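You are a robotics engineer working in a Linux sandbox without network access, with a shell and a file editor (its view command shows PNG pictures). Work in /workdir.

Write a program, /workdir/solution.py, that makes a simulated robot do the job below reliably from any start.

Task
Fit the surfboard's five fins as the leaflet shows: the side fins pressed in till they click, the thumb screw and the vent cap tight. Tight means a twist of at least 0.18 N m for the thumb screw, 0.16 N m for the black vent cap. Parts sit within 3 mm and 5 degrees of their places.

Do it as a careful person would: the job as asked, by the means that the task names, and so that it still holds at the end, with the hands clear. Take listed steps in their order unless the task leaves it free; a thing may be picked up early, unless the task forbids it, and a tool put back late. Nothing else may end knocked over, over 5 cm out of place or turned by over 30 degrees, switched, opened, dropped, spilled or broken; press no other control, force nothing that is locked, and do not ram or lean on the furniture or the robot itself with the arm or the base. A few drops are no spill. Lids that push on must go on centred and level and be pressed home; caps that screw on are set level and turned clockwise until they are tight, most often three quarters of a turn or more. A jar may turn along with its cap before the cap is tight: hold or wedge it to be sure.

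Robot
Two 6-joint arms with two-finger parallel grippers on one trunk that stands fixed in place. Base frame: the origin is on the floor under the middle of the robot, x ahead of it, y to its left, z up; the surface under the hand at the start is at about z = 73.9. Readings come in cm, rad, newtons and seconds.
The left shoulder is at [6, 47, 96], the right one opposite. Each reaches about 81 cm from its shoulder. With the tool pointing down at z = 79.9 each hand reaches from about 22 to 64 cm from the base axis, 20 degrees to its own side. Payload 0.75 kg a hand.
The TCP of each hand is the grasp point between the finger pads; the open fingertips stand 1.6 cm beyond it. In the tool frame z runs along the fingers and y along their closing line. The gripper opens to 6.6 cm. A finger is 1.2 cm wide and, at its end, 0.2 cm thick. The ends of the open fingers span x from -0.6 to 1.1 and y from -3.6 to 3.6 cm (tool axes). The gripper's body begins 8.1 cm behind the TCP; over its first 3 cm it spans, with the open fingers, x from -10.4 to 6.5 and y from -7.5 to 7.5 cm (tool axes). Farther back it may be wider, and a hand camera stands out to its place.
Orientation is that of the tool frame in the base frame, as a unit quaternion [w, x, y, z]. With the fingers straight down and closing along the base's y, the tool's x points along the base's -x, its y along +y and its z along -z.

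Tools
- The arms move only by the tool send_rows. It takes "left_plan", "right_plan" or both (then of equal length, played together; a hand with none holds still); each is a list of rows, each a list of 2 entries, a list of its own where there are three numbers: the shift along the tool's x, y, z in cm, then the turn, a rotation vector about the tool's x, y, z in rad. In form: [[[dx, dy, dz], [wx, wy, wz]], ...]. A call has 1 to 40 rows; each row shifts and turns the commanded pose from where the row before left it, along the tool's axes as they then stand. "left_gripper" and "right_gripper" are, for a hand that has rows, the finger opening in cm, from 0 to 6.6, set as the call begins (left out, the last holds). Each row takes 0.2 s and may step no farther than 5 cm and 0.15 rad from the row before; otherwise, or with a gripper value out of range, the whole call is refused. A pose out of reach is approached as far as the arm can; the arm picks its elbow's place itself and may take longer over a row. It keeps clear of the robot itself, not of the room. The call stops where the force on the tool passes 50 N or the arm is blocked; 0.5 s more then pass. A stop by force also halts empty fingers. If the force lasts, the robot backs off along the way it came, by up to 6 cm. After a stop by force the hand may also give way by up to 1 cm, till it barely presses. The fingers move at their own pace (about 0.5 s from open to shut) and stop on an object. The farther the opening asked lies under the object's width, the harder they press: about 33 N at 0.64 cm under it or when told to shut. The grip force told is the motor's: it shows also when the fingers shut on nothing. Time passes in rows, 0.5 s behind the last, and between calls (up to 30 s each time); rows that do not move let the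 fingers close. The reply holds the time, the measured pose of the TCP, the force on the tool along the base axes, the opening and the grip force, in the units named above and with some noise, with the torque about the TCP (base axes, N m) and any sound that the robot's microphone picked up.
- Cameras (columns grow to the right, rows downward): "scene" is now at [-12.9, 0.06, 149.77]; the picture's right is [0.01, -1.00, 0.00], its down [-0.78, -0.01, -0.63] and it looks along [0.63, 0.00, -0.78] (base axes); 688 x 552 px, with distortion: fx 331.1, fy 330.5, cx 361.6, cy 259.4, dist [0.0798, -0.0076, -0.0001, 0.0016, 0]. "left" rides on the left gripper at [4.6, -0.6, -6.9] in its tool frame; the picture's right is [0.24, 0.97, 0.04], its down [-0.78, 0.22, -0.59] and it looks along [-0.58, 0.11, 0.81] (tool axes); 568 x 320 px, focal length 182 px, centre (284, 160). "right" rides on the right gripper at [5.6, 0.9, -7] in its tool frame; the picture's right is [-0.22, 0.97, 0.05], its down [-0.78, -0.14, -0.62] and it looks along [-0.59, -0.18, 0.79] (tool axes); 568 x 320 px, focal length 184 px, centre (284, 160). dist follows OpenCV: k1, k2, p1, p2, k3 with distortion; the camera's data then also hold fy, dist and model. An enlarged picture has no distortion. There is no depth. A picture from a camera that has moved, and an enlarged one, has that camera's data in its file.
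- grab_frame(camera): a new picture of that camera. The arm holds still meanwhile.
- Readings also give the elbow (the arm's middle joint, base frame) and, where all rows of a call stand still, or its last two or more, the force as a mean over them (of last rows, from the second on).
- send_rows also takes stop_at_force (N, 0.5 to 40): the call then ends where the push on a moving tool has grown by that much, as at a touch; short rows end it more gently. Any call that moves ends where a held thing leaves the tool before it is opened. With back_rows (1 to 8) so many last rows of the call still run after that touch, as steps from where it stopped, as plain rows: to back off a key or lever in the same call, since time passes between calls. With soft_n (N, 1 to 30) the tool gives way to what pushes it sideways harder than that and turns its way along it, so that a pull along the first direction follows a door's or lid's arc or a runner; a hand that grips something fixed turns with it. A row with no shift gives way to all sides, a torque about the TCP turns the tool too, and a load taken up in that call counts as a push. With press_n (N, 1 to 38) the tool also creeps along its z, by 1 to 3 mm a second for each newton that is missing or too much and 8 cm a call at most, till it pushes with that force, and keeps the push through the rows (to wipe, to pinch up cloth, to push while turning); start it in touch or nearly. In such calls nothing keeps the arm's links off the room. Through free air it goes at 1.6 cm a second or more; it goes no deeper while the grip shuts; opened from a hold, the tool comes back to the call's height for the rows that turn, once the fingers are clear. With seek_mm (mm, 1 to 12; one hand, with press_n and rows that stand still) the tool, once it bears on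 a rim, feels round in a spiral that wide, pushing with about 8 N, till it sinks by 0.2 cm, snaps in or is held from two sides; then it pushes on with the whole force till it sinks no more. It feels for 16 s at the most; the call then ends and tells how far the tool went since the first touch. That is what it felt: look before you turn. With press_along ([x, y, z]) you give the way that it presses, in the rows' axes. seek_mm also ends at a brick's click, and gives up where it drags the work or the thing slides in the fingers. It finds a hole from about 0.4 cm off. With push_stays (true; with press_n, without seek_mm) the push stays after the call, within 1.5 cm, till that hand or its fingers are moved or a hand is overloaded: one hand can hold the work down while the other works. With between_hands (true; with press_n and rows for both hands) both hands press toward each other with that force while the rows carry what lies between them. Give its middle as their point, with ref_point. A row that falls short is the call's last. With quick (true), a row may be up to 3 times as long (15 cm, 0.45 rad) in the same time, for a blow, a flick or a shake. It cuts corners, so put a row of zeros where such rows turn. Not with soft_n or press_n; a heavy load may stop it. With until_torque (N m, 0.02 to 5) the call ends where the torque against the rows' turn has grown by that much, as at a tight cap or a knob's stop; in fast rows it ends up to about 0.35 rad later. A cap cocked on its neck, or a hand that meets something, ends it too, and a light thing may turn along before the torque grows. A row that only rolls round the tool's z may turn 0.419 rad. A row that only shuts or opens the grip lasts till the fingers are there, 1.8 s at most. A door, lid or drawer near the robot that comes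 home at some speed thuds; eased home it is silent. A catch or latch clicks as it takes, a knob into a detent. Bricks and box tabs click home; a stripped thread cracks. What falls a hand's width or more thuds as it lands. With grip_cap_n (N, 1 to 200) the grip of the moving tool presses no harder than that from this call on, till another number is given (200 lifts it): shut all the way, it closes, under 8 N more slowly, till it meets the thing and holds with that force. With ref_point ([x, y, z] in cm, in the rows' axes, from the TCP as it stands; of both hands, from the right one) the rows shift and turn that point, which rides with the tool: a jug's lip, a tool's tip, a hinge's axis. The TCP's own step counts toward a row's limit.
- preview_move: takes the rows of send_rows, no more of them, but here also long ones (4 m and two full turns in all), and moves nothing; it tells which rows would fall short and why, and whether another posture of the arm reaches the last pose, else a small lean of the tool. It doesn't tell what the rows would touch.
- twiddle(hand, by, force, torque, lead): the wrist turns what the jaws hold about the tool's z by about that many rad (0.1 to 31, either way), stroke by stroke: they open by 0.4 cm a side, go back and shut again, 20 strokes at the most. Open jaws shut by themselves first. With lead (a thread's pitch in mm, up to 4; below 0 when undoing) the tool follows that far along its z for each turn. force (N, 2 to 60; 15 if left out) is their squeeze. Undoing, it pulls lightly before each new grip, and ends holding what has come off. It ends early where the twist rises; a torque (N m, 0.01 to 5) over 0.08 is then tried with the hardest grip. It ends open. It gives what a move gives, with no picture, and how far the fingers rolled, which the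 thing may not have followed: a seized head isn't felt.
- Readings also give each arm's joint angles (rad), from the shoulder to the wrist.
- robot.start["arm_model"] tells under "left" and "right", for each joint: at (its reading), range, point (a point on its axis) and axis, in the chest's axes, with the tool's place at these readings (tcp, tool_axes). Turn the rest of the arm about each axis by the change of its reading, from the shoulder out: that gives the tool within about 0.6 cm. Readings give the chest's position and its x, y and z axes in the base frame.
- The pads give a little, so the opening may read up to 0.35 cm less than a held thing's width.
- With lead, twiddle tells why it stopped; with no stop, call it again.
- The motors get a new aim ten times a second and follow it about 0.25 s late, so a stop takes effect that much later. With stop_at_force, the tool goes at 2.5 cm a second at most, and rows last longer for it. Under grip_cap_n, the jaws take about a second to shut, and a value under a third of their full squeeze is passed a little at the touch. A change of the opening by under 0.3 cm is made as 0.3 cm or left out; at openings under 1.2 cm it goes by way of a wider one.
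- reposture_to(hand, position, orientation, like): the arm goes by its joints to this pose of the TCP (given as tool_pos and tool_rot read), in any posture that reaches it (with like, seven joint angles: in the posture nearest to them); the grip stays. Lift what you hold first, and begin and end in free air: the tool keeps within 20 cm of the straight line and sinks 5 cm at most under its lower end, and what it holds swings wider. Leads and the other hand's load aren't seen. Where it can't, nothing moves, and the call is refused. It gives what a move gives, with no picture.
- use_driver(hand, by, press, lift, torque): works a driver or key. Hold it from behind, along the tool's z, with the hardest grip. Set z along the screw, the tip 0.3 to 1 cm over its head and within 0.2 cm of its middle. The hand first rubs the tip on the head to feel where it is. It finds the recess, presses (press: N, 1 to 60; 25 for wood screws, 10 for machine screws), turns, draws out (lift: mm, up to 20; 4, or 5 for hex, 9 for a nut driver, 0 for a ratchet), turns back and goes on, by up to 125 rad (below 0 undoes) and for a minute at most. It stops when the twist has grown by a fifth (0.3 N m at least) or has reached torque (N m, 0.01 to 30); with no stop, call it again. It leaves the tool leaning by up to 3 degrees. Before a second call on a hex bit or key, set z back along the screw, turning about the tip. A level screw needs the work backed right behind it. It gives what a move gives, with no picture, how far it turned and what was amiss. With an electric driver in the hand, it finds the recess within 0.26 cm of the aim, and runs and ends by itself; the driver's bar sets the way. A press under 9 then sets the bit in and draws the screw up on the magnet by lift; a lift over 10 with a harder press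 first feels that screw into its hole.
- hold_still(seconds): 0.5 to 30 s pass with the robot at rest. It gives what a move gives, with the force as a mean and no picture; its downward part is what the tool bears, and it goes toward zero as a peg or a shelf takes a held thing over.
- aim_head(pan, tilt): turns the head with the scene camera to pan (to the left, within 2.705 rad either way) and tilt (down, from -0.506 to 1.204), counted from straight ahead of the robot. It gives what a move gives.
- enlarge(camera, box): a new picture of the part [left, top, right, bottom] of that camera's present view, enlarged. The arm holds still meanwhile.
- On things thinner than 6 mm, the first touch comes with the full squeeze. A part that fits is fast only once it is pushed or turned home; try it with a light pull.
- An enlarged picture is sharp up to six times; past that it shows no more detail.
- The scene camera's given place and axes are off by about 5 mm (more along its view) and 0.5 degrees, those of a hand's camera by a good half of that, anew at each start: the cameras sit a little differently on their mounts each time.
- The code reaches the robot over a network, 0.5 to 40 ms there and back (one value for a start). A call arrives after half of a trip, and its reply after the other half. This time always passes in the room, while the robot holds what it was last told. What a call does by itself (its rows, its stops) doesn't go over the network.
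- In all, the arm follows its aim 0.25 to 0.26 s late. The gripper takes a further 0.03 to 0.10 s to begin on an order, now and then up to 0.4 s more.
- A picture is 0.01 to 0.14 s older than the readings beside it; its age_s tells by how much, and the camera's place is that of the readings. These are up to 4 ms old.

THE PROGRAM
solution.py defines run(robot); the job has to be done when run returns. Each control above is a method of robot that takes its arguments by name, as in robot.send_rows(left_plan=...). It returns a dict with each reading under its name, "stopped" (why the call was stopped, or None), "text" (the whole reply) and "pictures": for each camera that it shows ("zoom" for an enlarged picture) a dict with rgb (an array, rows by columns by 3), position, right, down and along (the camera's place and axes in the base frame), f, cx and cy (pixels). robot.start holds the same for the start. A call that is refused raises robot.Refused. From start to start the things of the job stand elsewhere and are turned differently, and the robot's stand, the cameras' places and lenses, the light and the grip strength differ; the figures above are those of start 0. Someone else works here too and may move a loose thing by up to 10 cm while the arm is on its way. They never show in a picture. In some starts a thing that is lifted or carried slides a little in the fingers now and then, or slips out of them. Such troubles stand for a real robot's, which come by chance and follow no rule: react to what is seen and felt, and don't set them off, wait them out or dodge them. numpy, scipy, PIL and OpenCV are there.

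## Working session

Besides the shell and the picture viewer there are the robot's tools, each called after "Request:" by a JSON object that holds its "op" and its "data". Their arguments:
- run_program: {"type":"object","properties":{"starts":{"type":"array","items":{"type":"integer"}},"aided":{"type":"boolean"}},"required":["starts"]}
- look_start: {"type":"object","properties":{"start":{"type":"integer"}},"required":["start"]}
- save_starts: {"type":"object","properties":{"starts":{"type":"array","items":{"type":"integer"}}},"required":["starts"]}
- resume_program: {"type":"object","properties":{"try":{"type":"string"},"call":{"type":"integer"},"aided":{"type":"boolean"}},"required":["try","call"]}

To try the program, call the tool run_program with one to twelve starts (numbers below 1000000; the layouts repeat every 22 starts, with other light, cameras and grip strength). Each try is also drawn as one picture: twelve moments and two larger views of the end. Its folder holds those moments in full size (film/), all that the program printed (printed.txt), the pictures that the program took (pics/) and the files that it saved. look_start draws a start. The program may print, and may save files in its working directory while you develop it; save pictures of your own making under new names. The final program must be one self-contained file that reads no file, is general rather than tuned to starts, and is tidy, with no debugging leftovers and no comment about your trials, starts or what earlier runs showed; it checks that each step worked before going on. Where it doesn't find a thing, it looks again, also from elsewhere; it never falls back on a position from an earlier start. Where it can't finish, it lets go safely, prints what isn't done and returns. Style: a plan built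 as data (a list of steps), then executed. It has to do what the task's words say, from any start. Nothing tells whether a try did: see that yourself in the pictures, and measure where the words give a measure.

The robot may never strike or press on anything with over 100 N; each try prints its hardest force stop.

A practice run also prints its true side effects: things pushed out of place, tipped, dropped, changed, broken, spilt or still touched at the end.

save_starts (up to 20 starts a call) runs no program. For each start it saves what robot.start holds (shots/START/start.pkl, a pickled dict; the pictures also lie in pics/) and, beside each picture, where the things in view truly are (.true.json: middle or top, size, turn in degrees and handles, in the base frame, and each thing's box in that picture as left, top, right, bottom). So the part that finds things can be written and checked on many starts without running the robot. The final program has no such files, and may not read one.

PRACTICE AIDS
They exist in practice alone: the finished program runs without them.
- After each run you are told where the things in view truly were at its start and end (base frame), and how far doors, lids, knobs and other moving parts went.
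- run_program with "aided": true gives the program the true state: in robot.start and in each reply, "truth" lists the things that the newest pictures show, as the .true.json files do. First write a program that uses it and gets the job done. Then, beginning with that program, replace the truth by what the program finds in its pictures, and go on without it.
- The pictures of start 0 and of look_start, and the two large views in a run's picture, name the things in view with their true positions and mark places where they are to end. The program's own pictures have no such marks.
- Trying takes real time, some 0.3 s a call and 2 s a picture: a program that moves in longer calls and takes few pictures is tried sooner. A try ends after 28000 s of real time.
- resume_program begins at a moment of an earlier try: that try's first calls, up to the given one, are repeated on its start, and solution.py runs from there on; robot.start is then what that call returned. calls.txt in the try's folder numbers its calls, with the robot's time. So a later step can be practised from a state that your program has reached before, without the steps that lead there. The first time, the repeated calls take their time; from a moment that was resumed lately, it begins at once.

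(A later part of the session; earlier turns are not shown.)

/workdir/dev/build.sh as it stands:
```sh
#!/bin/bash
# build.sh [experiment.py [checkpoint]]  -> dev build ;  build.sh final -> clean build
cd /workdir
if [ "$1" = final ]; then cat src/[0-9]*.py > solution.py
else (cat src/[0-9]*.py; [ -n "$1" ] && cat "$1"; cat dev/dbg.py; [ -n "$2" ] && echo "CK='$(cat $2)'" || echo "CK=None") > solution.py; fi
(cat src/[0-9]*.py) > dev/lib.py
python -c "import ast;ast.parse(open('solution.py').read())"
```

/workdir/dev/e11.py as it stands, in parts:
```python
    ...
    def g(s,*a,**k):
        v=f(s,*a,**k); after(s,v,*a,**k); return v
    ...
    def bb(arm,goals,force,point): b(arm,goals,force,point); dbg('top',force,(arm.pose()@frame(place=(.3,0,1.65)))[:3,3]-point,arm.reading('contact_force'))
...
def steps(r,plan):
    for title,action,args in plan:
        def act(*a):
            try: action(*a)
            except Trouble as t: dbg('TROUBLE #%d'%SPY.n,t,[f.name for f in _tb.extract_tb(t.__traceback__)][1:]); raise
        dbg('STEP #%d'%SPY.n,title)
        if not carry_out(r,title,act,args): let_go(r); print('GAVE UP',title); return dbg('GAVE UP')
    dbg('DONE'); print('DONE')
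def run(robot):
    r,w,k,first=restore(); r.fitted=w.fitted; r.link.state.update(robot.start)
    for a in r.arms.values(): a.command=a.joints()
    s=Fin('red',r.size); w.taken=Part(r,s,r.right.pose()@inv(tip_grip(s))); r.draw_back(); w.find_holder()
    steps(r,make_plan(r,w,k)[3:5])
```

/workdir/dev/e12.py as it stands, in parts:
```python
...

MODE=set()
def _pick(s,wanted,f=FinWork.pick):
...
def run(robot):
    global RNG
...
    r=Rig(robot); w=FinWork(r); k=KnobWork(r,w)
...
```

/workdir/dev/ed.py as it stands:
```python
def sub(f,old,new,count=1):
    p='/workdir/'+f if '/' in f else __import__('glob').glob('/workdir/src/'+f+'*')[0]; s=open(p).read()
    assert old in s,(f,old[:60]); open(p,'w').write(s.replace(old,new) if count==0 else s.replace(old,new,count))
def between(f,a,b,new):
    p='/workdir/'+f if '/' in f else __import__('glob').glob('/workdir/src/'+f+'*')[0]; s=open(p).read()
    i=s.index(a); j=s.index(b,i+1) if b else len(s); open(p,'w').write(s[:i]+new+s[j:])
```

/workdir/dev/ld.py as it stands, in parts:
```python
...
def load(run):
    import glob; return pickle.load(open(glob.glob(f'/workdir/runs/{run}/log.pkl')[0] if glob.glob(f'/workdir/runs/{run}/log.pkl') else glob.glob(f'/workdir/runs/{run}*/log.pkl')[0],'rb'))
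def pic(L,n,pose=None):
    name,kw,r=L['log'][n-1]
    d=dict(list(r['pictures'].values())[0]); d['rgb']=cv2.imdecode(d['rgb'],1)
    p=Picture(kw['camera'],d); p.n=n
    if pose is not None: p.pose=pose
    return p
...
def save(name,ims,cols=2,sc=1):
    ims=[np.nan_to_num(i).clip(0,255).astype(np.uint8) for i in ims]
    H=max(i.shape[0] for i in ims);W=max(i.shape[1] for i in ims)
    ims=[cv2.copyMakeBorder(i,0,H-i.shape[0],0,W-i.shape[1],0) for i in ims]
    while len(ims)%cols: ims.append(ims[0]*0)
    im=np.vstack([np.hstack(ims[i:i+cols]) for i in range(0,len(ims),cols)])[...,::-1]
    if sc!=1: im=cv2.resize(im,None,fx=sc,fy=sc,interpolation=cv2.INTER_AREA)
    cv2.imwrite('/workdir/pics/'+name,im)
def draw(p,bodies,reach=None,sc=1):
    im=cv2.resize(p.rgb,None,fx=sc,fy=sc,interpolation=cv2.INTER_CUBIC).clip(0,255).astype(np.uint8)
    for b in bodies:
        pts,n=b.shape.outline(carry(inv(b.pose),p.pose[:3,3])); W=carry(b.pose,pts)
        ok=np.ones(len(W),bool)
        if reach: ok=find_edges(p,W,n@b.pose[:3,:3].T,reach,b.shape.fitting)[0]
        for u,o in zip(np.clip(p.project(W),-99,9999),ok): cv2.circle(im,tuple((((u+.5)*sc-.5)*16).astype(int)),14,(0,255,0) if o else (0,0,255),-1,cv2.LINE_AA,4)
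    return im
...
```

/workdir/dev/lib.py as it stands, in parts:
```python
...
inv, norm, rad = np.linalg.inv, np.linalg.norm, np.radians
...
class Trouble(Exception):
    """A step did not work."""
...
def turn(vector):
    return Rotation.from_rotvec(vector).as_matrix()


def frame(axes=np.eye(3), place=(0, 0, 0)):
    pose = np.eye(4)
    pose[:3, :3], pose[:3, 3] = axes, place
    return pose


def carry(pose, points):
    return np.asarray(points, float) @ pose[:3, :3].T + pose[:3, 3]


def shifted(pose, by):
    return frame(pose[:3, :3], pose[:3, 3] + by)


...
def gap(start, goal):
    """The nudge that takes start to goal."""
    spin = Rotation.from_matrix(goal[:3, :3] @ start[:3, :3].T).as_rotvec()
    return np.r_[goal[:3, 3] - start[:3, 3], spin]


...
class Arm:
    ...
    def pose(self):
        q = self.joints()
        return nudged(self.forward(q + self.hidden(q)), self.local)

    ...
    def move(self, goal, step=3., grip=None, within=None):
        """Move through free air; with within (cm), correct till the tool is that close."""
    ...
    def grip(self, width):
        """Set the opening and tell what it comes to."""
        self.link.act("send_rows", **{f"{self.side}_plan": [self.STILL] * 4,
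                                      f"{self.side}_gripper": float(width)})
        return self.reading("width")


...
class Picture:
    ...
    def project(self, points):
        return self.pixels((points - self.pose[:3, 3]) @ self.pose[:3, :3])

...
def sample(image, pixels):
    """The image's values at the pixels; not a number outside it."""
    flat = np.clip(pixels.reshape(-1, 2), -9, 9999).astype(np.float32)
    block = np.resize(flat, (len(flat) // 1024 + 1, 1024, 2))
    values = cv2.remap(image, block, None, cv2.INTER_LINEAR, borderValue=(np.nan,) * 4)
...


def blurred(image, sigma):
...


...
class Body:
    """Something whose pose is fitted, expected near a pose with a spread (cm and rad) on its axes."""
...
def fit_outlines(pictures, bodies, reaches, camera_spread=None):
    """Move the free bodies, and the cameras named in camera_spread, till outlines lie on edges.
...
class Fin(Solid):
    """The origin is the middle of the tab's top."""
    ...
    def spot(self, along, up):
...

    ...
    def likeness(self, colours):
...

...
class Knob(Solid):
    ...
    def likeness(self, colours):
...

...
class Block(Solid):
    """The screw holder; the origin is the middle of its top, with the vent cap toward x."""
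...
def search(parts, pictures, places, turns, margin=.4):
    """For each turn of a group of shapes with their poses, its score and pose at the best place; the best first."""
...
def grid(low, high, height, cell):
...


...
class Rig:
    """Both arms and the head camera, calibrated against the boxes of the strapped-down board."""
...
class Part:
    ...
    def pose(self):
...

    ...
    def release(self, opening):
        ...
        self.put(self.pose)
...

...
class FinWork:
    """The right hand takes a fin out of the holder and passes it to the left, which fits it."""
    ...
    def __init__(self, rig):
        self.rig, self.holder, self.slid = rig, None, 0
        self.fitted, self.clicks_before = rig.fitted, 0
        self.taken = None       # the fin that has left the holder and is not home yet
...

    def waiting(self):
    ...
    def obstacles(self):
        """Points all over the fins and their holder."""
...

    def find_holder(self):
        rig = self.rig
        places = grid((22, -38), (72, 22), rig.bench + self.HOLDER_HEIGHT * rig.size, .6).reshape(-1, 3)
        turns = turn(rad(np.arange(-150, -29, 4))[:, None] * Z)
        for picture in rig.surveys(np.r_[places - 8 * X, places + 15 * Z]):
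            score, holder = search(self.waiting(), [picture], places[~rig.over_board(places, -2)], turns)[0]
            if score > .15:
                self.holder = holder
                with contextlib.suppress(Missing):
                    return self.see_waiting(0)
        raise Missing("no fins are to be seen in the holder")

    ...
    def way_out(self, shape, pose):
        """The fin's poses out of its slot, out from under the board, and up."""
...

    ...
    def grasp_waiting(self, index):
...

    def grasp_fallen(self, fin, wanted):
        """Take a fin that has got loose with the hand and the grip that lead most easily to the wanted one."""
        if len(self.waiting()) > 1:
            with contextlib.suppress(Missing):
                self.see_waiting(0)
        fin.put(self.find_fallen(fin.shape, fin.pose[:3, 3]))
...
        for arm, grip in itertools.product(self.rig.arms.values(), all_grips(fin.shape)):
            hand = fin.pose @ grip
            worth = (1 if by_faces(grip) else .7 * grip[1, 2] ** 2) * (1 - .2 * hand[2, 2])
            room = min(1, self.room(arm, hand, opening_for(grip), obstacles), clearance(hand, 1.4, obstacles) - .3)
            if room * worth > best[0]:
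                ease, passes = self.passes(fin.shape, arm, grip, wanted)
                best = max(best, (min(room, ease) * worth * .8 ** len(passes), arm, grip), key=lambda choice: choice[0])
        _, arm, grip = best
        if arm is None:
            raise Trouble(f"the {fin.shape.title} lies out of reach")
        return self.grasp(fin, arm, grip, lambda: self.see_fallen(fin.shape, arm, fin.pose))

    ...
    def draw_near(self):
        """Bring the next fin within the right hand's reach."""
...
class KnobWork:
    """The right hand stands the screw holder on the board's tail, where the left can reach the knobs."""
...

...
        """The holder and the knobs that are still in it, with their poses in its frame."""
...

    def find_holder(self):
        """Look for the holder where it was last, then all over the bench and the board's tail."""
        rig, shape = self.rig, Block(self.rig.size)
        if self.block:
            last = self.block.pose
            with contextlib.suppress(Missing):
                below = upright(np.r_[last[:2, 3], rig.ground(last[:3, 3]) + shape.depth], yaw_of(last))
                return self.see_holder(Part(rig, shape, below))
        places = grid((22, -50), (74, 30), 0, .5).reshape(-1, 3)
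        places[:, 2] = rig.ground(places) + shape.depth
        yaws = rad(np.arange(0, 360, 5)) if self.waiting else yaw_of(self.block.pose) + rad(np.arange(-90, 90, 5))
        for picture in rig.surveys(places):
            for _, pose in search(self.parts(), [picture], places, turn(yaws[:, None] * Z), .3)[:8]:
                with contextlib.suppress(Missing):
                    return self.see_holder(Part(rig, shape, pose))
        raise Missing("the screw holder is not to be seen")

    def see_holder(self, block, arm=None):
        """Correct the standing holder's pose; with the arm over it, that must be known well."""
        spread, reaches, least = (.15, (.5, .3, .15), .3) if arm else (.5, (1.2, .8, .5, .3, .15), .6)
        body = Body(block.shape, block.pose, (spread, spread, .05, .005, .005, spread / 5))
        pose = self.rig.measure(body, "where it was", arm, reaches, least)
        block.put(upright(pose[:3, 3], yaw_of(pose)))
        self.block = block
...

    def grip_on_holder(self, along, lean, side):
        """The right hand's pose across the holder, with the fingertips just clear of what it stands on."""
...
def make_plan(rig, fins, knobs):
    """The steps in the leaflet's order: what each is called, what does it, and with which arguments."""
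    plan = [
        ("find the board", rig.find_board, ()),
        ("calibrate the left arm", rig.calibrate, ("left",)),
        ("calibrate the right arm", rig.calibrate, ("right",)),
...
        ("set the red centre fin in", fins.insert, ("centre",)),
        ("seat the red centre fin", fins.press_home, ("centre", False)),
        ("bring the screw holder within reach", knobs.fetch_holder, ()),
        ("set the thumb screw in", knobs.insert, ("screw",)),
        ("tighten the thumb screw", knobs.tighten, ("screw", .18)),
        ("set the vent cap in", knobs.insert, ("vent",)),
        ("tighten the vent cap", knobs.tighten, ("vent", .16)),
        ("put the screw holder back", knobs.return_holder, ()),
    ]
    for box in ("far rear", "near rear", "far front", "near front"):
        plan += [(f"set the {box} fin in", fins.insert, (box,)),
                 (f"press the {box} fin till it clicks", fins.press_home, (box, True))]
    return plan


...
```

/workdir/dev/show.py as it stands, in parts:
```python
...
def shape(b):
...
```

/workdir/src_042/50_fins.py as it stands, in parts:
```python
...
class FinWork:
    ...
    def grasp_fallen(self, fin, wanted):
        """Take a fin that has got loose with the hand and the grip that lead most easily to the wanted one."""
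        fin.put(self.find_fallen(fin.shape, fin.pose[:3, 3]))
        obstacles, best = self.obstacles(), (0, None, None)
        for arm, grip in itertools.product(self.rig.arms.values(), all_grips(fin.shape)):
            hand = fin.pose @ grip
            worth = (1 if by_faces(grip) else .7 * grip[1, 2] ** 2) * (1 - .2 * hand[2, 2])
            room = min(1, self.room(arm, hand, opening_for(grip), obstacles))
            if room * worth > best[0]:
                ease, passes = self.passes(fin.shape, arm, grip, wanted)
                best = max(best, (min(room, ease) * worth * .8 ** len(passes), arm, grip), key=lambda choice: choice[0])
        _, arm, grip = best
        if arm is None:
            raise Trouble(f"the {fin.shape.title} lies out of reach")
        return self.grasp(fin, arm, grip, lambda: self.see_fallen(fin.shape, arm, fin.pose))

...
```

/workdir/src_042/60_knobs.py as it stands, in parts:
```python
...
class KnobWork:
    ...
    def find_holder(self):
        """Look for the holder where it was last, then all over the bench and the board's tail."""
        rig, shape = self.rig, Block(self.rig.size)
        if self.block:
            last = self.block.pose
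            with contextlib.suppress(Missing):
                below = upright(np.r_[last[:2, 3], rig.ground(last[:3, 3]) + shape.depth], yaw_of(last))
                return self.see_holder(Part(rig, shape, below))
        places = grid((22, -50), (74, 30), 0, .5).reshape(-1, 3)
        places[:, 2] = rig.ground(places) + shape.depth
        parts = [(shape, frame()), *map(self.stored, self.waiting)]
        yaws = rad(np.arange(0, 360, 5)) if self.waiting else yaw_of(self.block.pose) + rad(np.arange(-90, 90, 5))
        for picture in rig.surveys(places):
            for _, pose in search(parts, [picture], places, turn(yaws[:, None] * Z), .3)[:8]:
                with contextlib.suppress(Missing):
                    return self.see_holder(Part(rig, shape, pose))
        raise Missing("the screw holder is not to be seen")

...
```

Request:
{"op": "resume_program", "data": {"try": "044_start118", "call": 65}}

```text
start 118: the program ran to its end; ended at 252 s after 100 calls; force stops 0; side effects: none; picture: runs/046_start118/film.png
truly, at the start (base frame, cm): red centre fin middle [58.3, -10.2, 82.6], turned -103.0 degrees; orange fin middle [33.2, -6.8, 81.5], turned -103.0 degrees; orange fin middle [39.2, -8.1, 81.5], turned -103.0 degrees; yellow fin middle [45.3, -9.2, 80.1], turned -103.0 degrees; yellow fin middle [51.3, -10.6, 80.1], turned -103.0 degrees; thumb screw middle [39.7, -25.3, 76.5], turned -10.0 degrees; black vent cap middle [45.2, -28.3, 76.5], turned -110.0 degrees; fin holder middle [45.5, -8.2, 75.2], turned -103.0 degrees; screw holder middle [42.5, -26.8, 75.1], turned -119.0 degrees
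truly, at the end (base frame, cm): red centre fin middle [50.9, 18.6, 89.2], turned -94.0 degrees; orange fin middle [34.4, -7.1, 81.5], turned -100.0 degrees; orange fin middle [41.6, -8.4, 81.5], turned -100.0 degrees; yellow fin middle [46.7, -9.0, 80.1], turned -100.0 degrees; yellow fin middle [52.0, -10.0, 80.1], turned -100.0 degrees; thumb screw middle [41.5, -24.5, 76.5], turned -4.0 degrees; black vent cap middle [47.3, -27.0, 76.5], turned -117.0 degrees; screw holder middle [44.4, -25.6, 75.1], turned -113.0 degrees
DONE
```

```bash
cd /workdir && grep -v '^#[0-9]* f ' runs/046*/out.txt | cut -c1-170; dev/build.sh dev/e11.py runs/039_start83/ck_51_*
```

```text
STEP #10 set the red centre fin in
final centre False False
FALLEN [ 57.17 -11.03 77.92][-100.8 -3.3 45.4] None right F 69.65 1.11
take #40 red right [0.43 0.21 5.1 ][ 0.6 65.2 -179.9] 0.77
drawn 0.00
held #50 red slid [-0.31 0.09 -0.03][-0.2 4.9 0.5] local [-0.02 0.08 0.01] 1 [0.83 0.69] [0.83 0.69]
held #56 red slid [-0.03 0.09 -0.05][-0.1 0.1 0.2] local [-0.05 0.13 -0.04] 1 [0.73 0.52] [0.73 0.52]
take #59 red left [-3.64 0.01 5.54][ -0. -34.9 -179.9] 0.78
held #68 red slid [-0.22 -0.02 0.34][-0.4 -2.1 0. ] local None 1 [0.83] [0.83]
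held #74 red slid [-0.03 -0.03 0.01][-0.3 -0.2 -0.1] local None 1 [0.84] [0.84]
sink red True 0.54
sink red False 1.64
held #90 red slid [ 0.01 -0.01 -0.05][-0.1 -0.2 -0.1] local None 41 [0.54] [0.54]
in centre tilt 0.00
STEP #97 seat the red centre fin
final centre [0.06 0. 0.1 ][1.3 0.1 0.7] False
DONE
cpu 12.02
```

Request:
{"op": "resume_program", "data": {"try": "039_start83", "call": 68}}

```text
start 83: the program ran to its end; ended at 311 s after 133 calls; force stops 0; side effects: none; picture: runs/047_start83/film.png
truly, at the start (base frame, cm): red centre fin middle [54.7, -1.8, 83.1], turned -84.0 degrees; orange fin middle [31.2, -6.4, 82.1], turned -84.0 degrees; orange fin middle [37.0, -5.8, 82.1], turned -84.0 degrees; yellow fin middle [42.8, -4.9, 80.8], turned -84.0 degrees; yellow fin middle [48.6, -4.2, 80.8], turned -84.0 degrees; thumb screw middle [45.0, -22.9, 77.4], turned -148.0 degrees; black vent cap middle [50.8, -21.8, 77.4], turned 152.0 degrees; fin holder middle [42.7, -3.9, 76.1], turned -84.0 degrees; screw holder middle [47.9, -22.4, 76.0], turned -80.0 degrees; leaflet middle [71.5, -13.6, 88.6], turned -96.0 degrees
truly, at the end (base frame, cm): red centre fin middle [52.0, 18.6, 89.3], turned -90.0 degrees; orange fin middle [31.2, -6.4, 82.1], turned -84.0 degrees; orange fin middle [37.0, -5.8, 82.1], turned -84.0 degrees; yellow fin middle [42.8, -4.9, 80.8], turned -84.0 degrees; yellow fin middle [48.6, -4.2, 80.8], turned -84.0 degrees; thumb screw middle [45.0, -22.9, 77.4], turned -148.0 degrees; black vent cap middle [50.8, -21.8, 77.4], turned 152.0 degrees; screw holder middle [47.9, -22.4, 76.0], turned -80.0 degrees
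DONE
```

```bash
cd /workdir && grep -v '^#[0-9]* f ' runs/047*/out.txt | cut -c1-170
```

```text
STEP #10 set the red centre fin in
final centre False False
FALLEN [ 55.6 -18.64 80.87][-85.2 75.4 -0.9] None right F 0.44 3.94
take #32 red right [-10.85 0.09 -1.2 ][ 1.3 -75. 179. ] 0.74
drawn 0.00
held #40 red slid [-0.32 -0.01 0.01][-0.2 3.3 -0.2] local [-0.02 -0.04 -0.02] 1 [0.84 0.6 ] [0.84 0.6 ]
held #46 red slid [ 0.01 -0.03 0.01][-0.1 -0.1 -0.1] local [-0.05 -0.04 -0.07] 1 [0.74 0.33] [0.74 0.33]
take #48 red left [3.85 0.05 1.1 ][-179.9 34.7 -0.1] 0.70
held #57 red slid [-0.08 0.07 0.08][-0.2 1.1 -0.2] local [-0.05 -0.06 0.03] 41 [0.7 0.55] [0.71 0.56]
held #63 red slid [0.01 0.08 0.01][-0.2 -0. -0.2] local [-0.09 0.02 0.1 ] 41 [0.61 0.54] [0.61 0.56]
take #70 red right [-5.19 0.06 10.61][-179.8 54.8 -179.9] 0.74
held #78 red slid [-0.07 0.05 -0. ][-0. 0.1 0.1] local [ 0.01 -0.02 0.05] 1 [0.83 0.5 ] [0.83 0.5 ]
held #84 red slid [ 0.06 -0.02 -0.02][-0.2 -0.1 0. ] local [ 0.03 -0.05 -0.01] 1 [0.75 0.35] [0.75 0.35]
take #88 red left [-3.72 0.06 5.27][ 0.2 -35.3 179.7] 0.74
held #96 red slid [ 0.03 -0.02 0.05][-0.1 0.2 -0.2] local None 1 [0.85] [0.85]
held #102 red slid [-0.03 -0.04 0.12][-0.5 -0.3 -0.1] local None 1 [0.86] [0.86]
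sink red True 0.62
sink red False 1.57
held #123 red slid [-0.03 -0.01 0.03][-0.2 -0.5 -0. ] local None 41 [0.55] [0.56]
in centre tilt 0.00
STEP #130 seat the red centre fin
final centre [0.01 0. 0.1 ][1.5 0.3 0.5] False
DONE
cpu 28.49
```

```bash
cd /workdir/dev && python - <<'E'
from ed import *
sub('50',"""        self.taken = None       # the fin that has left the holder and is not home yet
""","""        self.taken = None       # the fin that has left the holder and is not home yet
        self.clutter = np.zeros((0, 3))     # points all over what else stands on the bench
""")
sub('50',"obstacles, best = self.obstacles(), (0, None, None)","obstacles, best = np.r_[self.obstacles(), self.clutter], (0, None, None)")
sub('60',"""        self.block = block

""","""        self.block = block
        self.fins.clutter = np.concatenate([carry(block.pose @ seat, shape.points) for shape, seat in self.parts()])

""")
sub('60',"""    def find_holder(self):
""","""    def parts(self):
        \"\"\"The holder and the knobs that are still in it, with their poses in its frame.\"\"\"
        return [(Block(self.rig.size), frame()), *map(self.stored, self.waiting)]

    def find_holder(self):
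""")
sub('60',"""        parts = [(shape, frame()), *map(self.stored, self.waiting)]
""","")
sub('60',"search(parts, [picture]","search(self.parts(), [picture]")
sub('70',"""        ("set the red centre fin in",""","""        ("find the screw holder", knobs.find_holder, ()),
        ("set the red centre fin in",""")
e=open('e11.py').read()
open('e12.py','w').write(e[:e.index('def run(robot)')]+'''
MODE=set()
def _pick(s,wanted,f=FinWork.pick):
    if 'fin' not in MODE: return f(s,wanted)
    MODE.remove('fin'); s.find_holder(); s.draw_near(); fin=s.grasp_waiting(-1); arm=fin.arm; s.rig.carried=s.taken=fin
    risen,drawn,high=map(fin.hand_for,s.way_out(fin.shape,fin.pose)); arm.move(risen,.4,within=.3); arm.move(drawn,1.); arm.move(shifted(drawn,RNG.uniform(4,7)*Z)@frame(turn(RNG.uniform(-.3,.3)*Y)),2.)
    arm.grip(1.6); arm.grip(0); raise Trouble('DROP lift')
def _kp(s,name,f=KnobWork.pick):
    knob=f(s,name)
    if name not in MODE: return knob
    MODE.remove(name); a=RNG.uniform(0,6.3); knob.arm.move(shifted(knob.arm.pose(),np.r_[.6*np.cos(a),.6*np.sin(a),-.6]),.5,within=.1); knob.release(knob.shape.thick+.6); raise Trouble('DROP knob')
FinWork.pick=_pick; KnobWork.pick=_kp
def run(robot):
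    global RNG
    RNG=np.random.default_rng(int(abs(robot.start['left_tool_pos'][0])*1e4)); MODE.update(['fin','screw','vent'])
    r=Rig(robot); w=FinWork(r); k=KnobWork(r,w)
    steps(r,[s for s in make_plan(r,w,k)[:12] if 'tighten' not in s[0]])
''')
E
cd .. && dev/build.sh dev/e12.py
```

```text
(no output)
```

Request:
{"op": "run_program", "data": {"starts": [0,2,5,9,11,15,16,19], "aided": true}}

```text
start 0: the program ran to its end; ended at 548 s after 426 calls; force stops 0; side effects: the hand isn't clear of fin vent; picture: runs/048_start0/film.png
truly, at the start (base frame, cm): red centre fin middle [54.3, 4.2, 81.8], turned -90.0 degrees; orange fin middle [31.4, 2.2, 80.9], turned -90.0 degrees; orange fin middle [37.0, 2.2, 80.9], turned -90.0 degrees; yellow fin middle [42.6, 2.5, 79.6], turned -90.0 degrees; yellow fin middle [48.2, 2.5, 79.6], turned -90.0 degrees; thumb screw middle [29.5, -14.4, 76.4], turned -139.0 degrees; black vent cap middle [34.9, -12.8, 76.4], turned 54.0 degrees; screw holder middle [32.2, -13.6, 75.0], turned -73.0 degrees; fin holder middle [42.6, 3.4, 75.1], turned -90.0 degrees
truly, at the end (base frame, cm): red centre fin middle [48.5, 24.4, 87.8], turned -87.0 degrees; orange fin middle [31.4, 2.2, 80.9], turned -90.0 degrees; orange fin middle [37.0, 2.2, 80.9], turned -90.0 degrees; yellow fin middle [42.6, 2.5, 79.6], turned -90.0 degrees; yellow fin middle [47.5, 2.5, 79.6], turned -90.0 degrees; thumb screw middle [48.1, 33.0, 83.3], turned -3.0 degrees; black vent cap middle [47.4, 45.6, 82.9], turned 150.0 degrees; screw holder middle [32.2, -13.5, 75.0], turned -74.0 degrees; fin holder middle [42.6, 3.4, 75.1], turned -90.0 degrees
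set the red centre fin in: DROP lift
set the thumb screw in: DROP knob
set the vent cap in: DROP knob
DONE

start 2: the program ran to its end; ended at 264 s after 173 calls; force stops 0; side effects: none; picture: runs/048_start2/film.png
truly, at the start (base frame, cm): red centre fin middle [60.5, -6.5, 82.2], turned -86.0 degrees; orange fin middle [37.5, -10.0, 81.2], turned -86.0 degrees; orange fin middle [43.2, -9.7, 81.2], turned -86.0 degrees; yellow fin middle [48.8, -9.0, 80.0], turned -87.0 degrees; yellow fin middle [54.5, -8.6, 80.0], turned -86.0 degrees; thumb screw middle [37.4, -24.3, 76.7], turned -58.0 degrees; black vent cap middle [42.7, -26.5, 76.7], turned -79.0 degrees; screw holder middle [40.1, -25.4, 75.4], turned -113.0 degrees; fin holder middle [48.7, -8.1, 75.5], turned -86.0 degrees
truly, at the end (base frame, cm): red centre fin middle [55.9, -5.7, 81.9], turned -84.0 degrees; orange fin middle [37.5, -10.0, 81.2], turned -86.0 degrees; orange fin middle [43.2, -9.7, 81.2], turned -86.0 degrees; yellow fin middle [48.8, -9.0, 80.0], turned -87.0 degrees; yellow fin middle [53.7, -8.7, 80.0], turned -86.0 degrees; thumb screw middle [37.4, -24.3, 76.7], turned -58.0 degrees; black vent cap middle [42.7, -26.5, 76.7], turned -79.0 degrees; screw holder middle [40.1, -25.4, 75.4], turned -113.0 degrees
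set the red centre fin in: DROP lift
set the red centre fin in: the red fin is lost
set the red centre fin in: the red fin is not to be seen where it fell
set the red centre fin in: the red fin is lost
GAVE UP set the red centre fin in

start 5: the program ran to its end; ended at 601 s after 457 calls; force stops 0; side effects: none; picture: runs/048_start5/film.png
truly, at the start (base frame, cm): red centre fin middle [61.9, -7.4, 81.6], turned -106.0 degrees; orange fin middle [38.6, -2.9, 80.6], turned -107.0 degrees; orange fin middle [44.2, -4.5, 80.6], turned -106.0 degrees; yellow fin middle [49.8, -5.8, 79.3], turned -106.0 degrees; yellow fin middle [55.3, -7.4, 79.3], turned -106.0 degrees; thumb screw middle [36.0, -23.2, 75.9], turned 149.0 degrees; black vent cap middle [41.5, -25.2, 75.9], turned -148.0 degrees; screw holder middle [38.8, -24.2, 74.6], turned -110.0 degrees; fin holder middle [50.1, -4.9, 74.7], turned -106.0 degrees
truly, at the end (base frame, cm): red centre fin middle [49.8, 20.4, 87.7], turned -85.0 degrees; orange fin middle [38.6, -2.9, 80.6], turned -108.0 degrees; orange fin middle [44.1, -4.5, 80.6], turned -106.0 degrees; yellow fin middle [49.8, -5.8, 79.3], turned -106.0 degrees; yellow fin middle [55.3, -7.5, 79.3], turned -106.0 degrees; thumb screw middle [49.1, 29.3, 83.1], turned -78.0 degrees; black vent cap middle [48.4, 42.6, 83.1], turned -19.0 degrees; screw holder middle [38.9, -24.1, 74.6], turned -110.0 degrees
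set the red centre fin in: DROP lift
set the thumb screw in: DROP knob
set the vent cap in: DROP knob
put the screw holder back: something has slipped out of the right hand
DONE

start 9: the program ran to its end; ended at 544 s after 402 calls; force stops 0; side effects: none; picture: runs/048_start9/film.png
truly, at the start (base frame, cm): red centre fin middle [55.2, -2.9, 82.1], turned -111.0 degrees; orange fin middle [31.8, 3.9, 81.1], turned -111.0 degrees; orange fin middle [37.4, 1.7, 81.1], turned -111.0 degrees; yellow fin middle [43.0, -0.1, 79.8], turned -111.0 degrees; yellow fin middle [48.5, -2.3, 79.8], turned -111.0 degrees; thumb screw middle [51.8, -26.5, 76.4], turned 115.0 degrees; black vent cap middle [56.6, -23.0, 76.4], turned 94.0 degrees; fin holder middle [43.4, 0.8, 75.1], turned -111.0 degrees; screw holder middle [54.2, -24.8, 75.0], turned -53.0 degrees
truly, at the end (base frame, cm): red centre fin middle [48.3, 21.5, 88.5], turned -84.0 degrees; orange fin middle [31.8, 3.9, 81.1], turned -111.0 degrees; orange fin middle [37.4, 1.7, 81.1], turned -111.0 degrees; yellow fin middle [43.0, -0.1, 79.8], turned -111.0 degrees; yellow fin middle [48.5, -2.3, 79.8], turned -111.0 degrees; thumb screw middle [47.3, 30.6, 83.7], turned -126.0 degrees; black vent cap middle [39.9, 13.7, 86.4], turned -170.0 degrees
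set the red centre fin in: DROP lift
set the thumb screw in: DROP knob
set the vent cap in: DROP knob
set the vent cap in: the vent cap is not to be seen in its hole
set the vent cap in: the vent cap is not to be seen in its hole
set the vent cap in: the vent cap is not to be seen in its hole
GAVE UP set the vent cap in

start 11: the program ran to its end; ended at 588 s after 460 calls; force stops 0; side effects: the hand isn't clear of fin vent; picture: runs/048_start11/film.png
truly, at the start (base frame, cm): red centre fin middle [57.5, -1.8, 81.7], turned -84.0 degrees; orange fin middle [34.1, -6.3, 80.7], turned -84.0 degrees; orange fin middle [39.9, -5.7, 80.7], turned -84.0 degrees; yellow fin middle [45.6, -4.8, 79.4], turned -82.0 degrees; yellow fin middle [51.4, -4.2, 79.4], turned -84.0 degrees; thumb screw middle [50.2, -23.9, 76.0], turned 44.0 degrees; black vent cap middle [56.0, -23.6, 76.0], turned 67.0 degrees; fin holder middle [45.5, -3.9, 74.7], turned -84.0 degrees; screw holder middle [53.1, -23.8, 74.6], turned -86.0 degrees
truly, at the end (base frame, cm): red centre fin middle [53.1, 18.2, 87.9], turned -91.0 degrees; orange fin middle [32.3, -6.7, 80.7], turned -85.0 degrees; orange fin middle [38.1, -6.1, 80.7], turned -85.0 degrees; yellow fin middle [43.9, -5.3, 79.4], turned -83.0 degrees; yellow fin middle [48.9, -4.8, 79.4], turned -85.0 degrees; thumb screw middle [53.3, 27.1, 83.3], turned 149.0 degrees; black vent cap middle [53.5, 41.3, 83.3], turned -14.0 degrees
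set the red centre fin in: DROP lift
set the thumb screw in: DROP knob
set the vent cap in: DROP knob
DONE

start 15: the program ran to its end; ended at 472 s after 316 calls; force stops 0; side effects: none; picture: runs/048_start15/film.png
truly, at the start (base frame, cm): red centre fin middle [62.3, -9.8, 82.3], turned -102.0 degrees; orange fin middle [38.6, -6.8, 81.3], turned -102.0 degrees; orange fin middle [44.3, -8.0, 81.3], turned -102.0 degrees; yellow fin middle [50.1, -9.0, 80.0], turned -102.0 degrees; yellow fin middle [55.7, -10.2, 80.0], turned -102.0 degrees; thumb screw middle [43.0, -26.0, 76.6], turned 43.0 degrees; black vent cap middle [48.3, -23.8, 76.6], turned -30.0 degrees; screw holder middle [45.7, -24.9, 75.3], turned -68.0 degrees; fin holder middle [50.3, -8.0, 75.4], turned -102.0 degrees
truly, at the end (base frame, cm): red centre fin middle [55.1, 18.5, 88.5], turned -93.0 degrees; orange fin middle [34.7, -5.8, 81.3], turned -104.0 degrees; orange fin middle [40.4, -7.2, 81.3], turned -104.0 degrees; yellow fin middle [46.1, -8.2, 80.0], turned -104.0 degrees; yellow fin middle [51.7, -9.6, 80.0], turned -104.0 degrees; thumb screw middle [48.8, 7.3, 84.1], turned -21.0 degrees; black vent cap middle [45.9, 17.1, 85.4], turned 31.0 degrees
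set the red centre fin in: DROP lift
set the thumb screw in: DROP knob
set the thumb screw in: the thumb screw is not to be seen in its holder
set the thumb screw in: the thumb screw is not to be seen in its holder
set the thumb screw in: the thumb screw is not to be seen in its holder
GAVE UP set the thumb screw in

start 16: the program ran to its end; ended at 567 s after 436 calls; force stops 0; side effects: the hand isn't clear of fin vent; picture: runs/048_start16/film.png
truly, at the start (base frame, cm): red centre fin middle [55.9, -2.7, 82.8], turned -89.0 degrees; orange fin middle [32.5, -5.3, 81.8], turned -89.0 degrees; orange fin middle [38.2, -5.1, 81.8], turned -89.0 degrees; yellow fin middle [44.0, -4.7, 80.5], turned -89.0 degrees; yellow fin middle [49.7, -4.6, 80.5], turned -89.0 degrees; thumb screw middle [32.6, -27.1, 77.2], turned -162.0 degrees; black vent cap middle [38.0, -29.2, 77.2], turned 168.0 degrees; screw holder middle [35.3, -28.2, 75.9], turned -111.0 degrees; fin holder middle [44.0, -3.8, 76.0], turned -89.0 degrees
truly, at the end (base frame, cm): red centre fin middle [50.8, 16.2, 89.0], turned -90.0 degrees; orange fin middle [32.5, -5.3, 81.8], turned -89.0 degrees; orange fin middle [38.3, -5.1, 81.8], turned -89.0 degrees; yellow fin middle [44.0, -4.7, 80.5], turned -89.0 degrees; yellow fin middle [49.7, -4.6, 80.5], turned -89.0 degrees; thumb screw middle [50.8, 24.9, 84.3], turned -31.0 degrees; black vent cap middle [50.8, 37.9, 84.0], turned -5.0 degrees; screw holder middle [35.5, -28.2, 75.9], turned -111.0 degrees; fin holder middle [44.0, -3.8, 76.0], turned -89.0 degrees
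set the red centre fin in: DROP lift
set the thumb screw in: DROP knob
set the vent cap in: DROP knob
DONE

start 19: the program ran to its end; ended at 592 s after 468 calls; force stops 0; side effects: the hand isn't clear of fin vent; picture: runs/048_start19/film.png
truly, at the start (base frame, cm): red centre fin middle [60.4, -6.2, 83.1], turned -90.0 degrees; orange fin middle [36.3, -8.3, 82.1], turned -90.0 degrees; orange fin middle [42.2, -8.3, 82.1], turned -90.0 degrees; yellow fin middle [48.1, -8.0, 80.8], turned -90.0 degrees; yellow fin middle [54.0, -8.0, 80.8], turned -90.0 degrees; thumb screw middle [39.7, -20.4, 77.4], turned 160.0 degrees; black vent cap middle [45.1, -22.9, 77.4], turned 56.0 degrees; screw holder middle [42.4, -21.6, 76.0], turned -115.0 degrees; fin holder middle [48.1, -7.0, 76.1], turned -90.0 degrees
truly, at the end (base frame, cm): red centre fin middle [52.0, 21.3, 89.4], turned -87.0 degrees; orange fin middle [36.2, -8.3, 82.1], turned -90.0 degrees; orange fin middle [42.1, -8.3, 82.1], turned -90.0 degrees; yellow fin middle [48.0, -8.0, 80.8], turned -90.0 degrees; yellow fin middle [53.9, -8.0, 80.8], turned -90.0 degrees; thumb screw middle [51.7, 30.2, 84.7], turned -12.0 degrees; black vent cap middle [51.1, 43.5, 84.3], turned -16.0 degrees; screw holder middle [42.5, -24.4, 76.0], turned -100.0 degrees
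set the red centre fin in: DROP lift
set the thumb screw in: DROP knob
set the vent cap in: DROP knob
DONE
```

```bash
cd /workdir && for d in runs/048_*; do echo ${d##*/}; grep -E '^(TROUBLE|FALLEN)' $d/out.txt | cut -c1-150; done
```

```text
048_start0
TROUBLE #72 DROP lift ['insert', '_pick']
FALLEN [53. 0.99 78.17][-89.1 -2.7 42.8] [-0.59 0.48 0.79] right F 46.85 2.15
TROUBLE #228 DROP knob ['insert', '_kp']
TROUBLE #327 DROP knob ['insert', '_kp']
048_start11
TROUBLE #97 DROP lift ['insert', '_pick']
FALLEN [59.19 -7.1 76.35][-74.9 3.5 91. ] [ 0.47 0.11 -0.29] right E 3.67 2.68
TROUBLE #274 DROP knob ['insert', '_kp']
TROUBLE #375 DROP knob ['insert', '_kp']
048_start15
TROUBLE #72 DROP lift ['insert', '_pick']
FALLEN [62.05 -7.38 78.09][-102.8 14.2 -0.2] [-0.74 0.32 0.36] right F 29.19 4.81
TROUBLE #250 DROP knob ['insert', '_kp']
TROUBLE #266 the thumb screw is not to be seen in its holder ['insert', '_kp', 'pick', 'see_stored', 'measure']
TROUBLE #282 the thumb screw is not to be seen in its holder ['insert', '_kp', 'pick', 'see_stored', 'measure']
TROUBLE #298 the thumb screw is not to be seen in its holder ['insert', '_kp', 'pick', 'see_stored', 'measure']
048_start16
TROUBLE #69 DROP lift ['insert', '_pick']
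FALLEN [ 60.07 -23.49 75.78][-142.6 2.7 -89. ] [0.16 0.43 0.42] right E 2.88 1.28
TROUBLE #237 DROP knob ['insert', '_kp']
TROUBLE #327 DROP knob ['insert', '_kp']
048_start19
TROUBLE #76 DROP lift ['insert', '_pick']
FALLEN [59.89 -6.23 78.03][-89.8 11. -0.3] [-0.38 -0.32 -0.08] right F 36.03 3.22
TROUBLE #272 DROP knob ['insert', '_kp']
TROUBLE #367 DROP knob ['insert', '_kp']
048_start2
TROUBLE #81 DROP lift ['insert', '_pick']
TROUBLE #104 the red fin is lost ['insert', '_pick', 'pick', 'grasp_fallen', 'find_fallen']
FALLEN [59.87 -9.31 78.42][107. -11. -45.6] [ 0.66 -6.3 0.16] right F 44.50 2.64
TROUBLE #133 the red fin is not to be seen where it fell ['insert', '_pick', 'pick', 'grasp_fallen', '_gr', 'grasp', '<lambda>', 'see_fallen', 'measur
TROUBLE #157 the red fin is lost ['insert', '_pick', 'pick', 'grasp_fallen', 'find_fallen']
048_start5
TROUBLE #76 DROP lift ['insert', '_pick']
FALLEN [ 60.95 -11.27 76.85][-107.1 -7. -0. ] [ 0.02 -0.65 -0.25] right F 17.98 3.95
TROUBLE #247 DROP knob ['insert', '_kp']
TROUBLE #343 DROP knob ['insert', '_kp']
TROUBLE #418 something has slipped out of the right hand ['return_holder', 'move_holder', 'travel', 'move', 'follow', 'drive']
048_start9
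TROUBLE #75 DROP lift ['insert', '_pick']
FALLEN [55.55 -3.34 77.45][-111.2 10.7 0.1] [ 0.39 -0.49 0.39] right F 25.74 5.09
TROUBLE #244 DROP knob ['insert', '_kp']
TROUBLE #334 DROP knob ['insert', '_kp']
TROUBLE #352 the vent cap is not to be seen in its hole ['insert', 'see_set', 'measure']
TROUBLE #369 the vent cap is not to be seen in its hole ['insert', 'see_set', 'measure']
TROUBLE #386 the vent cap is not to be seen in its hole ['insert', 'see_set', 'measure']
```

```bash
cd /workdir/dev && for s in 5 11; do awk '/STEP.*set the vent/,/STEP.*put the/' ../runs/048_start$s/out.txt | grep -v '^#[0-9]* f ' | cut -c1-150; done; cat > u9.py <<'E'
from ld import *
ims=[]
for s,n0 in ((5,343),(11,375)):
    L=load('048_start%d'%s); F=[f for f in L['fits'] if f['n']>n0 and f['bodies'][0][1]=='vent']
    ns=sorted({f['n'] for f in F}); 
    print(s,[(n,max((tuple(round(float(v),2) for v in f['bodies'][0][6].values()) for f in F if f['n']==n),key=sum)) for n in ns])
    for n in (ns[0],ns[-1]-1): ims.append(pic(L,n).rgb); print([t.get('tilt') for t in L['log'][n-1][2]['truth'] if 'vent' in t['name']])
L=load('048_start2'); F=[f for f in L['fits'] if 81<f['n']<104 and f['bodies'][0][1]=='red']; n=F[0]['n']
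print([(f['n'],[round(float(v),2) for v in f['bodies'][0][6].values()]) for f in F]); f=max([f for f in F if f['n']==n],key=lambda f:sum(f['bodies'][0][6].values()))
for q in f['pics']: ims.append(draw(pic(L,q[0],q[3]),[Body(Fin('red',f['bodies'][0][2]),f['bodies'][0][4])]))
print([t for t in L['log'][n-2][2]['truth'] if 'red' in t['name']])
save('a.png',ims,3,.62)
E
python u9.py
```

```text
STEP #314 set the vent cap in
take #339 vent left [0.18 0.03 1.16][ -54.2 0.1 -180. ] 2.52
TROUBLE #343 DROP knob ['insert', '_kp']
take #373 vent left [ 0.16 -0.01 1.3 ][-104.3 -0.1 179.9] 2.80
held #382 vent slid [0.33 0.01 0.17][-0. -0. 0.] local [-0.03 -0.02 -0.07] 41 [0.47 0.36] [0.47 0.36]
sink vent True 0.50
sink vent False 0.49
STEP #392 put the screw holder back
STEP #342 set the vent cap in
take #367 vent left [ 0.19 -0.03 1.31][-50.1 0.3 179.9] 2.52
TROUBLE #375 DROP knob ['insert', '_kp']
take #404 vent left [0.34 0.09 1.28][ 110.1 0.1 -179.7] 2.70
held #412 vent slid [-0. 0.14 -0.02][-0. 0. 0.] local [ 0.04 -0. -0.04] 41 [0.22 0.33] [0.36 0.28]
sink vent True 0.80
sink vent False 1.03
STEP #424 put the screw holder back
5 [(354, (0.78,)), (358, (0.81, 0.19)), (366, (0.78, 0.19)), (371, (0.75, 0.22)), (382, (0.47, 0.36))]
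[51]
[51]
11 [(386, (0.97,)), (390, (0.97, 0.39)), (398, (0.97, 0.42)), (402, (0.97, 0.58)), (412, (0.36, 0.28))]
[43]
[44]
[(97, [0.5, 0.23]), (97, [0.74, 0.13]), (103, [0.49, 0.37]), (103, [0.78, 0.2])]
[{'name': 'red centre fin', 'centre': [55.9, -5.7, 81.9], 'size': [19.2, 1.7, 14.1], 'yaw': -84.0, 'tilt': 42, 'foot_top_z': [75.6, 88.3]}]
```

View /workdir/pics/a.png

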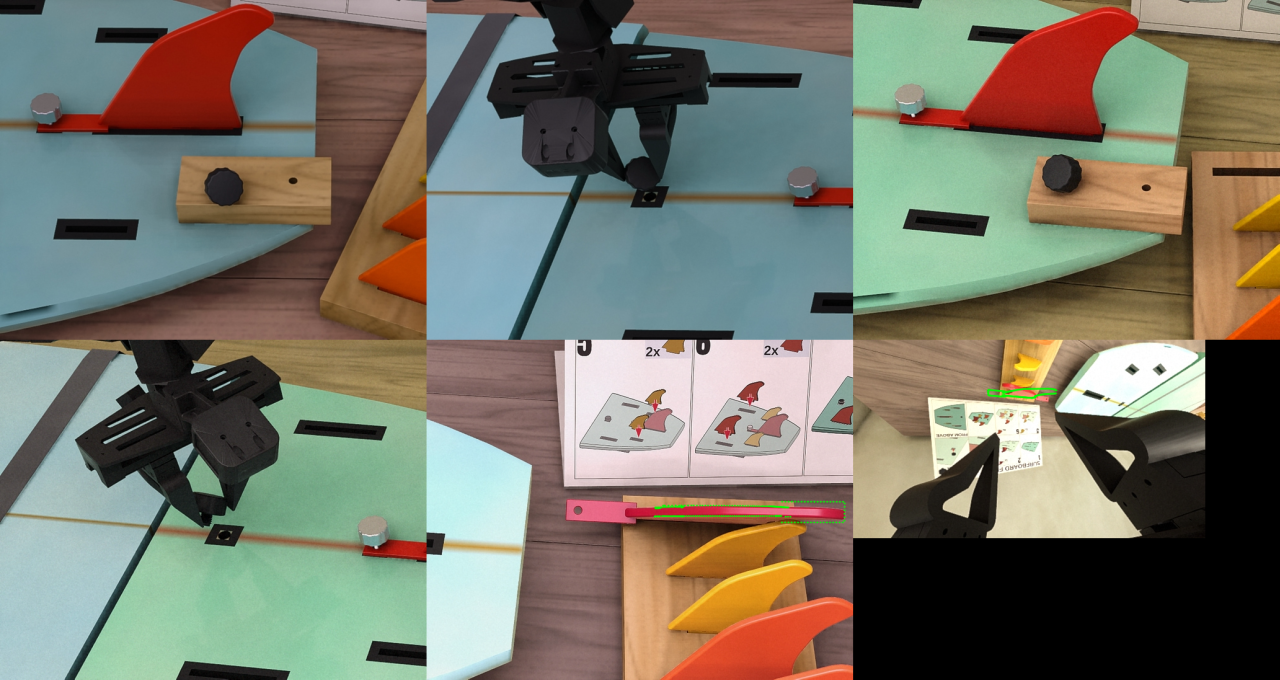

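```bash
cd /workdir/dev && cat > u10.py <<'E'
from ld import *
import sys,glob,re
for run in sys.argv[1:]:
    L=load(run); F=L['fits']; t=open('../runs/%s/out.txt'%run).read(); bench=float(re.findall(r'bench (\S+)',t)[0]); done=set()
    for i,f in enumerate(F):
        b=f['bodies'][0]
        if b[0]!='Fin' or b[5][0]!=1. or f['n'] in done: continue
        done.add(f['n']); shape=Fin(b[1],b[2]); last=[g['bodies'][0] for g in F[:i] if g['bodies'][0][1].strip('!')==b[1] and g['bodies'][0][5][0] in(.6,.5,.2) and max(g['bodies'][0][6].values())>.5][-1][4]
        near=last[:3,3]; middle=frame(place=-shape.spot(.1,.35))
        places=np.reshape([grid(near[:2]-23,near[:2]+23,bench+z,.6) for z in np.arange(.3,17,.6)],(-1,3))
        angles=[(yaw,side*roll,pitch) for yaw in range(0,360,10) for side in (1,-1) for roll in (6,25,45,65,87) for pitch in ((-8,6,35,70,100) if roll<80 else (0,))]
        P=[pic(L,q[0]-2,q[2]) for q in f['pics']]
        shown=[sample(blurred(np.nan_to_num(shape.likeness(e.rgb),nan=.3),6),e.project(places)) for e in P]
        likely=places[np.argsort(np.nan_to_num(shown).prod(0))[-1500:]]
        found=search([(shape,middle)],P,likely,Rotation.from_euler("ZXY",angles,True).as_matrix())
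        T=[x for x in L['log'][f['n']-2][2]['truth'] if b[1] in x['name']]; p=shape.points; mid=(p.min(0)+p.max(0))/2
        err=lambda pose: min(norm(carry(pose,mid)-x['centre']) for x in T)
        for w in (0,.1):
            o=''
            for sc,pose in sorted(found,key=lambda e:-e[0]*(1-w*norm(gap(last,e[1])[3:])))[:5]:
                Q=[pic(L,q[0],q[2]) for q in f['pics']]; B=Body(shape,pose@middle,(1.,.2)); fit_outlines(Q,[B],(1.8,1.2,.8,.5,.3,.15),{Q[1].camera:(.15,.004)})
                o+=' | %.2f %d/%d e%.1f'%(sc,*(100*v for v in B.seen.values()),err(B.pose))
            print(run,f['n'],b[1],w,o,flush=True)
E
timeout 560 python u10.py 048_start2 048_start0; python - <<'E'
from ld import *
L=load('048_start2'); a=pic(L,97).rgb[40:140,130:280]; b=pic(L,103).rgb
save('a.png',[cv2.resize(a,None,fx=3.2,fy=3.2,interpolation=cv2.INTER_NEAREST),b],2); print(a[48:56:2,60:90:6].astype(int).tolist())
E
```

```text
[[[158, 128, 103], [154, 126, 102], [158, 131, 105], [150, 124, 100], [147, 120, 94]], [[134, 107, 86], [135, 111, 87], [145, 119, 95], [153, 125, 101], [158, 128, 103]], [[134, 110, 88], [141, 117, 95], [129, 102, 81], [126, 100, 76], [141, 115, 91]], [[137, 113, 91], [120, 96, 74], [142, 115, 94], [127, 101, 77], [128, 104, 82]]]Traceback (most recent call last):
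  File "/workdir/dev/u10.py", line 4, in <module>
    L=load(run); F=L['fits']; t=open('../runs/%s/out.txt'%run).read(); bench=float(re.findall(r'bench (\S+)',t)[0]); done=set()
                                                                                   ~~~~~~~~~~~~~~~~~~~~~~~~~~~~^^^
IndexError: list index out of range
```

View /workdir/pics/a.png

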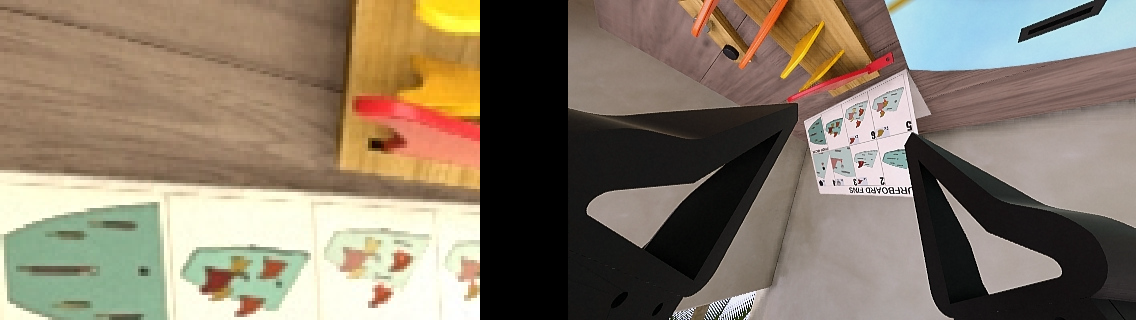

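```bash
cd /workdir/dev && python - <<'E'
s=open('u10.py').read()
s=s.replace("bench=float(re.findall(r'bench (\\S+)',t)[0])","bb=[f['bodies'][1] for f in F if len(f['bodies'])>1 and f['bodies'][1][0]=='Boxes'][-1]; bench=bb[4][2,3]-9.2*bb[2]")
open('u10.py','w').write(s)
E
timeout 560 python u10.py 048_start2 048_start0
```

```text
048_start2 97 red 0  | 0.32 56/45 e1.1 | 0.32 43/43 e5.0 | 0.30 59/72 e0.8 | 0.30 87/69 e0.8 | 0.29 50/22 e2.7
048_start2 97 red 0.1  | 0.32 56/45 e1.1 | 0.30 59/72 e0.8 | 0.30 87/69 e0.8 | 0.27 88/63 e0.8 | 0.32 43/43 e5.0
048_start2 103 red 0  | 0.38 22/30 e4.5 | 0.35 62/48 e1.3 | 0.34 73/43 e2.7 | 0.32 76/18 e6.2 | 0.32 60/43 e1.4
048_start2 103 red 0.1  | 0.35 62/48 e1.3 | 0.34 73/43 e2.7 | 0.32 60/43 e1.4 | 0.38 22/30 e4.5 | 0.30 56/78 e0.8
048_start2 120 red 0  | 0.32 58/45 e1.0 | 0.32 38/39 e5.0 | 0.30 71/35 e3.6 | 0.29 51/21 e2.6 | 0.28 84/46 e1.8
048_start2 120 red 0.1  | 0.32 58/45 e1.0 | 0.30 71/35 e3.6 | 0.28 84/46 e1.8 | 0.27 87/68 e0.8 | 0.26 90/68 e0.8
048_start2 150 red 0  | 0.32 50/28 e5.2 | 0.31 57/41 e1.1 | 0.31 81/39 e1.3 | 0.29 50/22 e2.4 | 0.26 90/65 e0.7
048_start2 150 red 0.1  | 0.31 57/41 e1.1 | 0.31 81/39 e1.3 | 0.26 90/65 e0.7 | 0.26 91/60 e0.8 | 0.32 50/28 e5.2
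048_start2 156 red 0  | 0.39 49/29 e5.3 | 0.35 71/47 e2.0 | 0.34 62/46 e1.4 | 0.32 46/25 e6.2 | 0.32 77/28 e7.7
048_start2 156 red 0.1  | 0.35 71/47 e2.0 | 0.34 62/46 e1.4 | 0.32 60/38 e1.8 | 0.39 49/29 e5.3 | 0.30 90/71 e0.8
048_start0 88 red 0  | 0.50 76/71 e1.2 | 0.45 75/71 e1.3 | 0.42 50/29 e0.8 | 0.40 70/37 e3.4 | 0.39 71/28 e1.7
048_start0 88 red 0.1  | 0.50 76/71 e1.2 | 0.45 75/71 e1.3 | 0.39 83/26 e5.1 | 0.35 75/67 e1.4 | 0.35 75/72 e2.1
```

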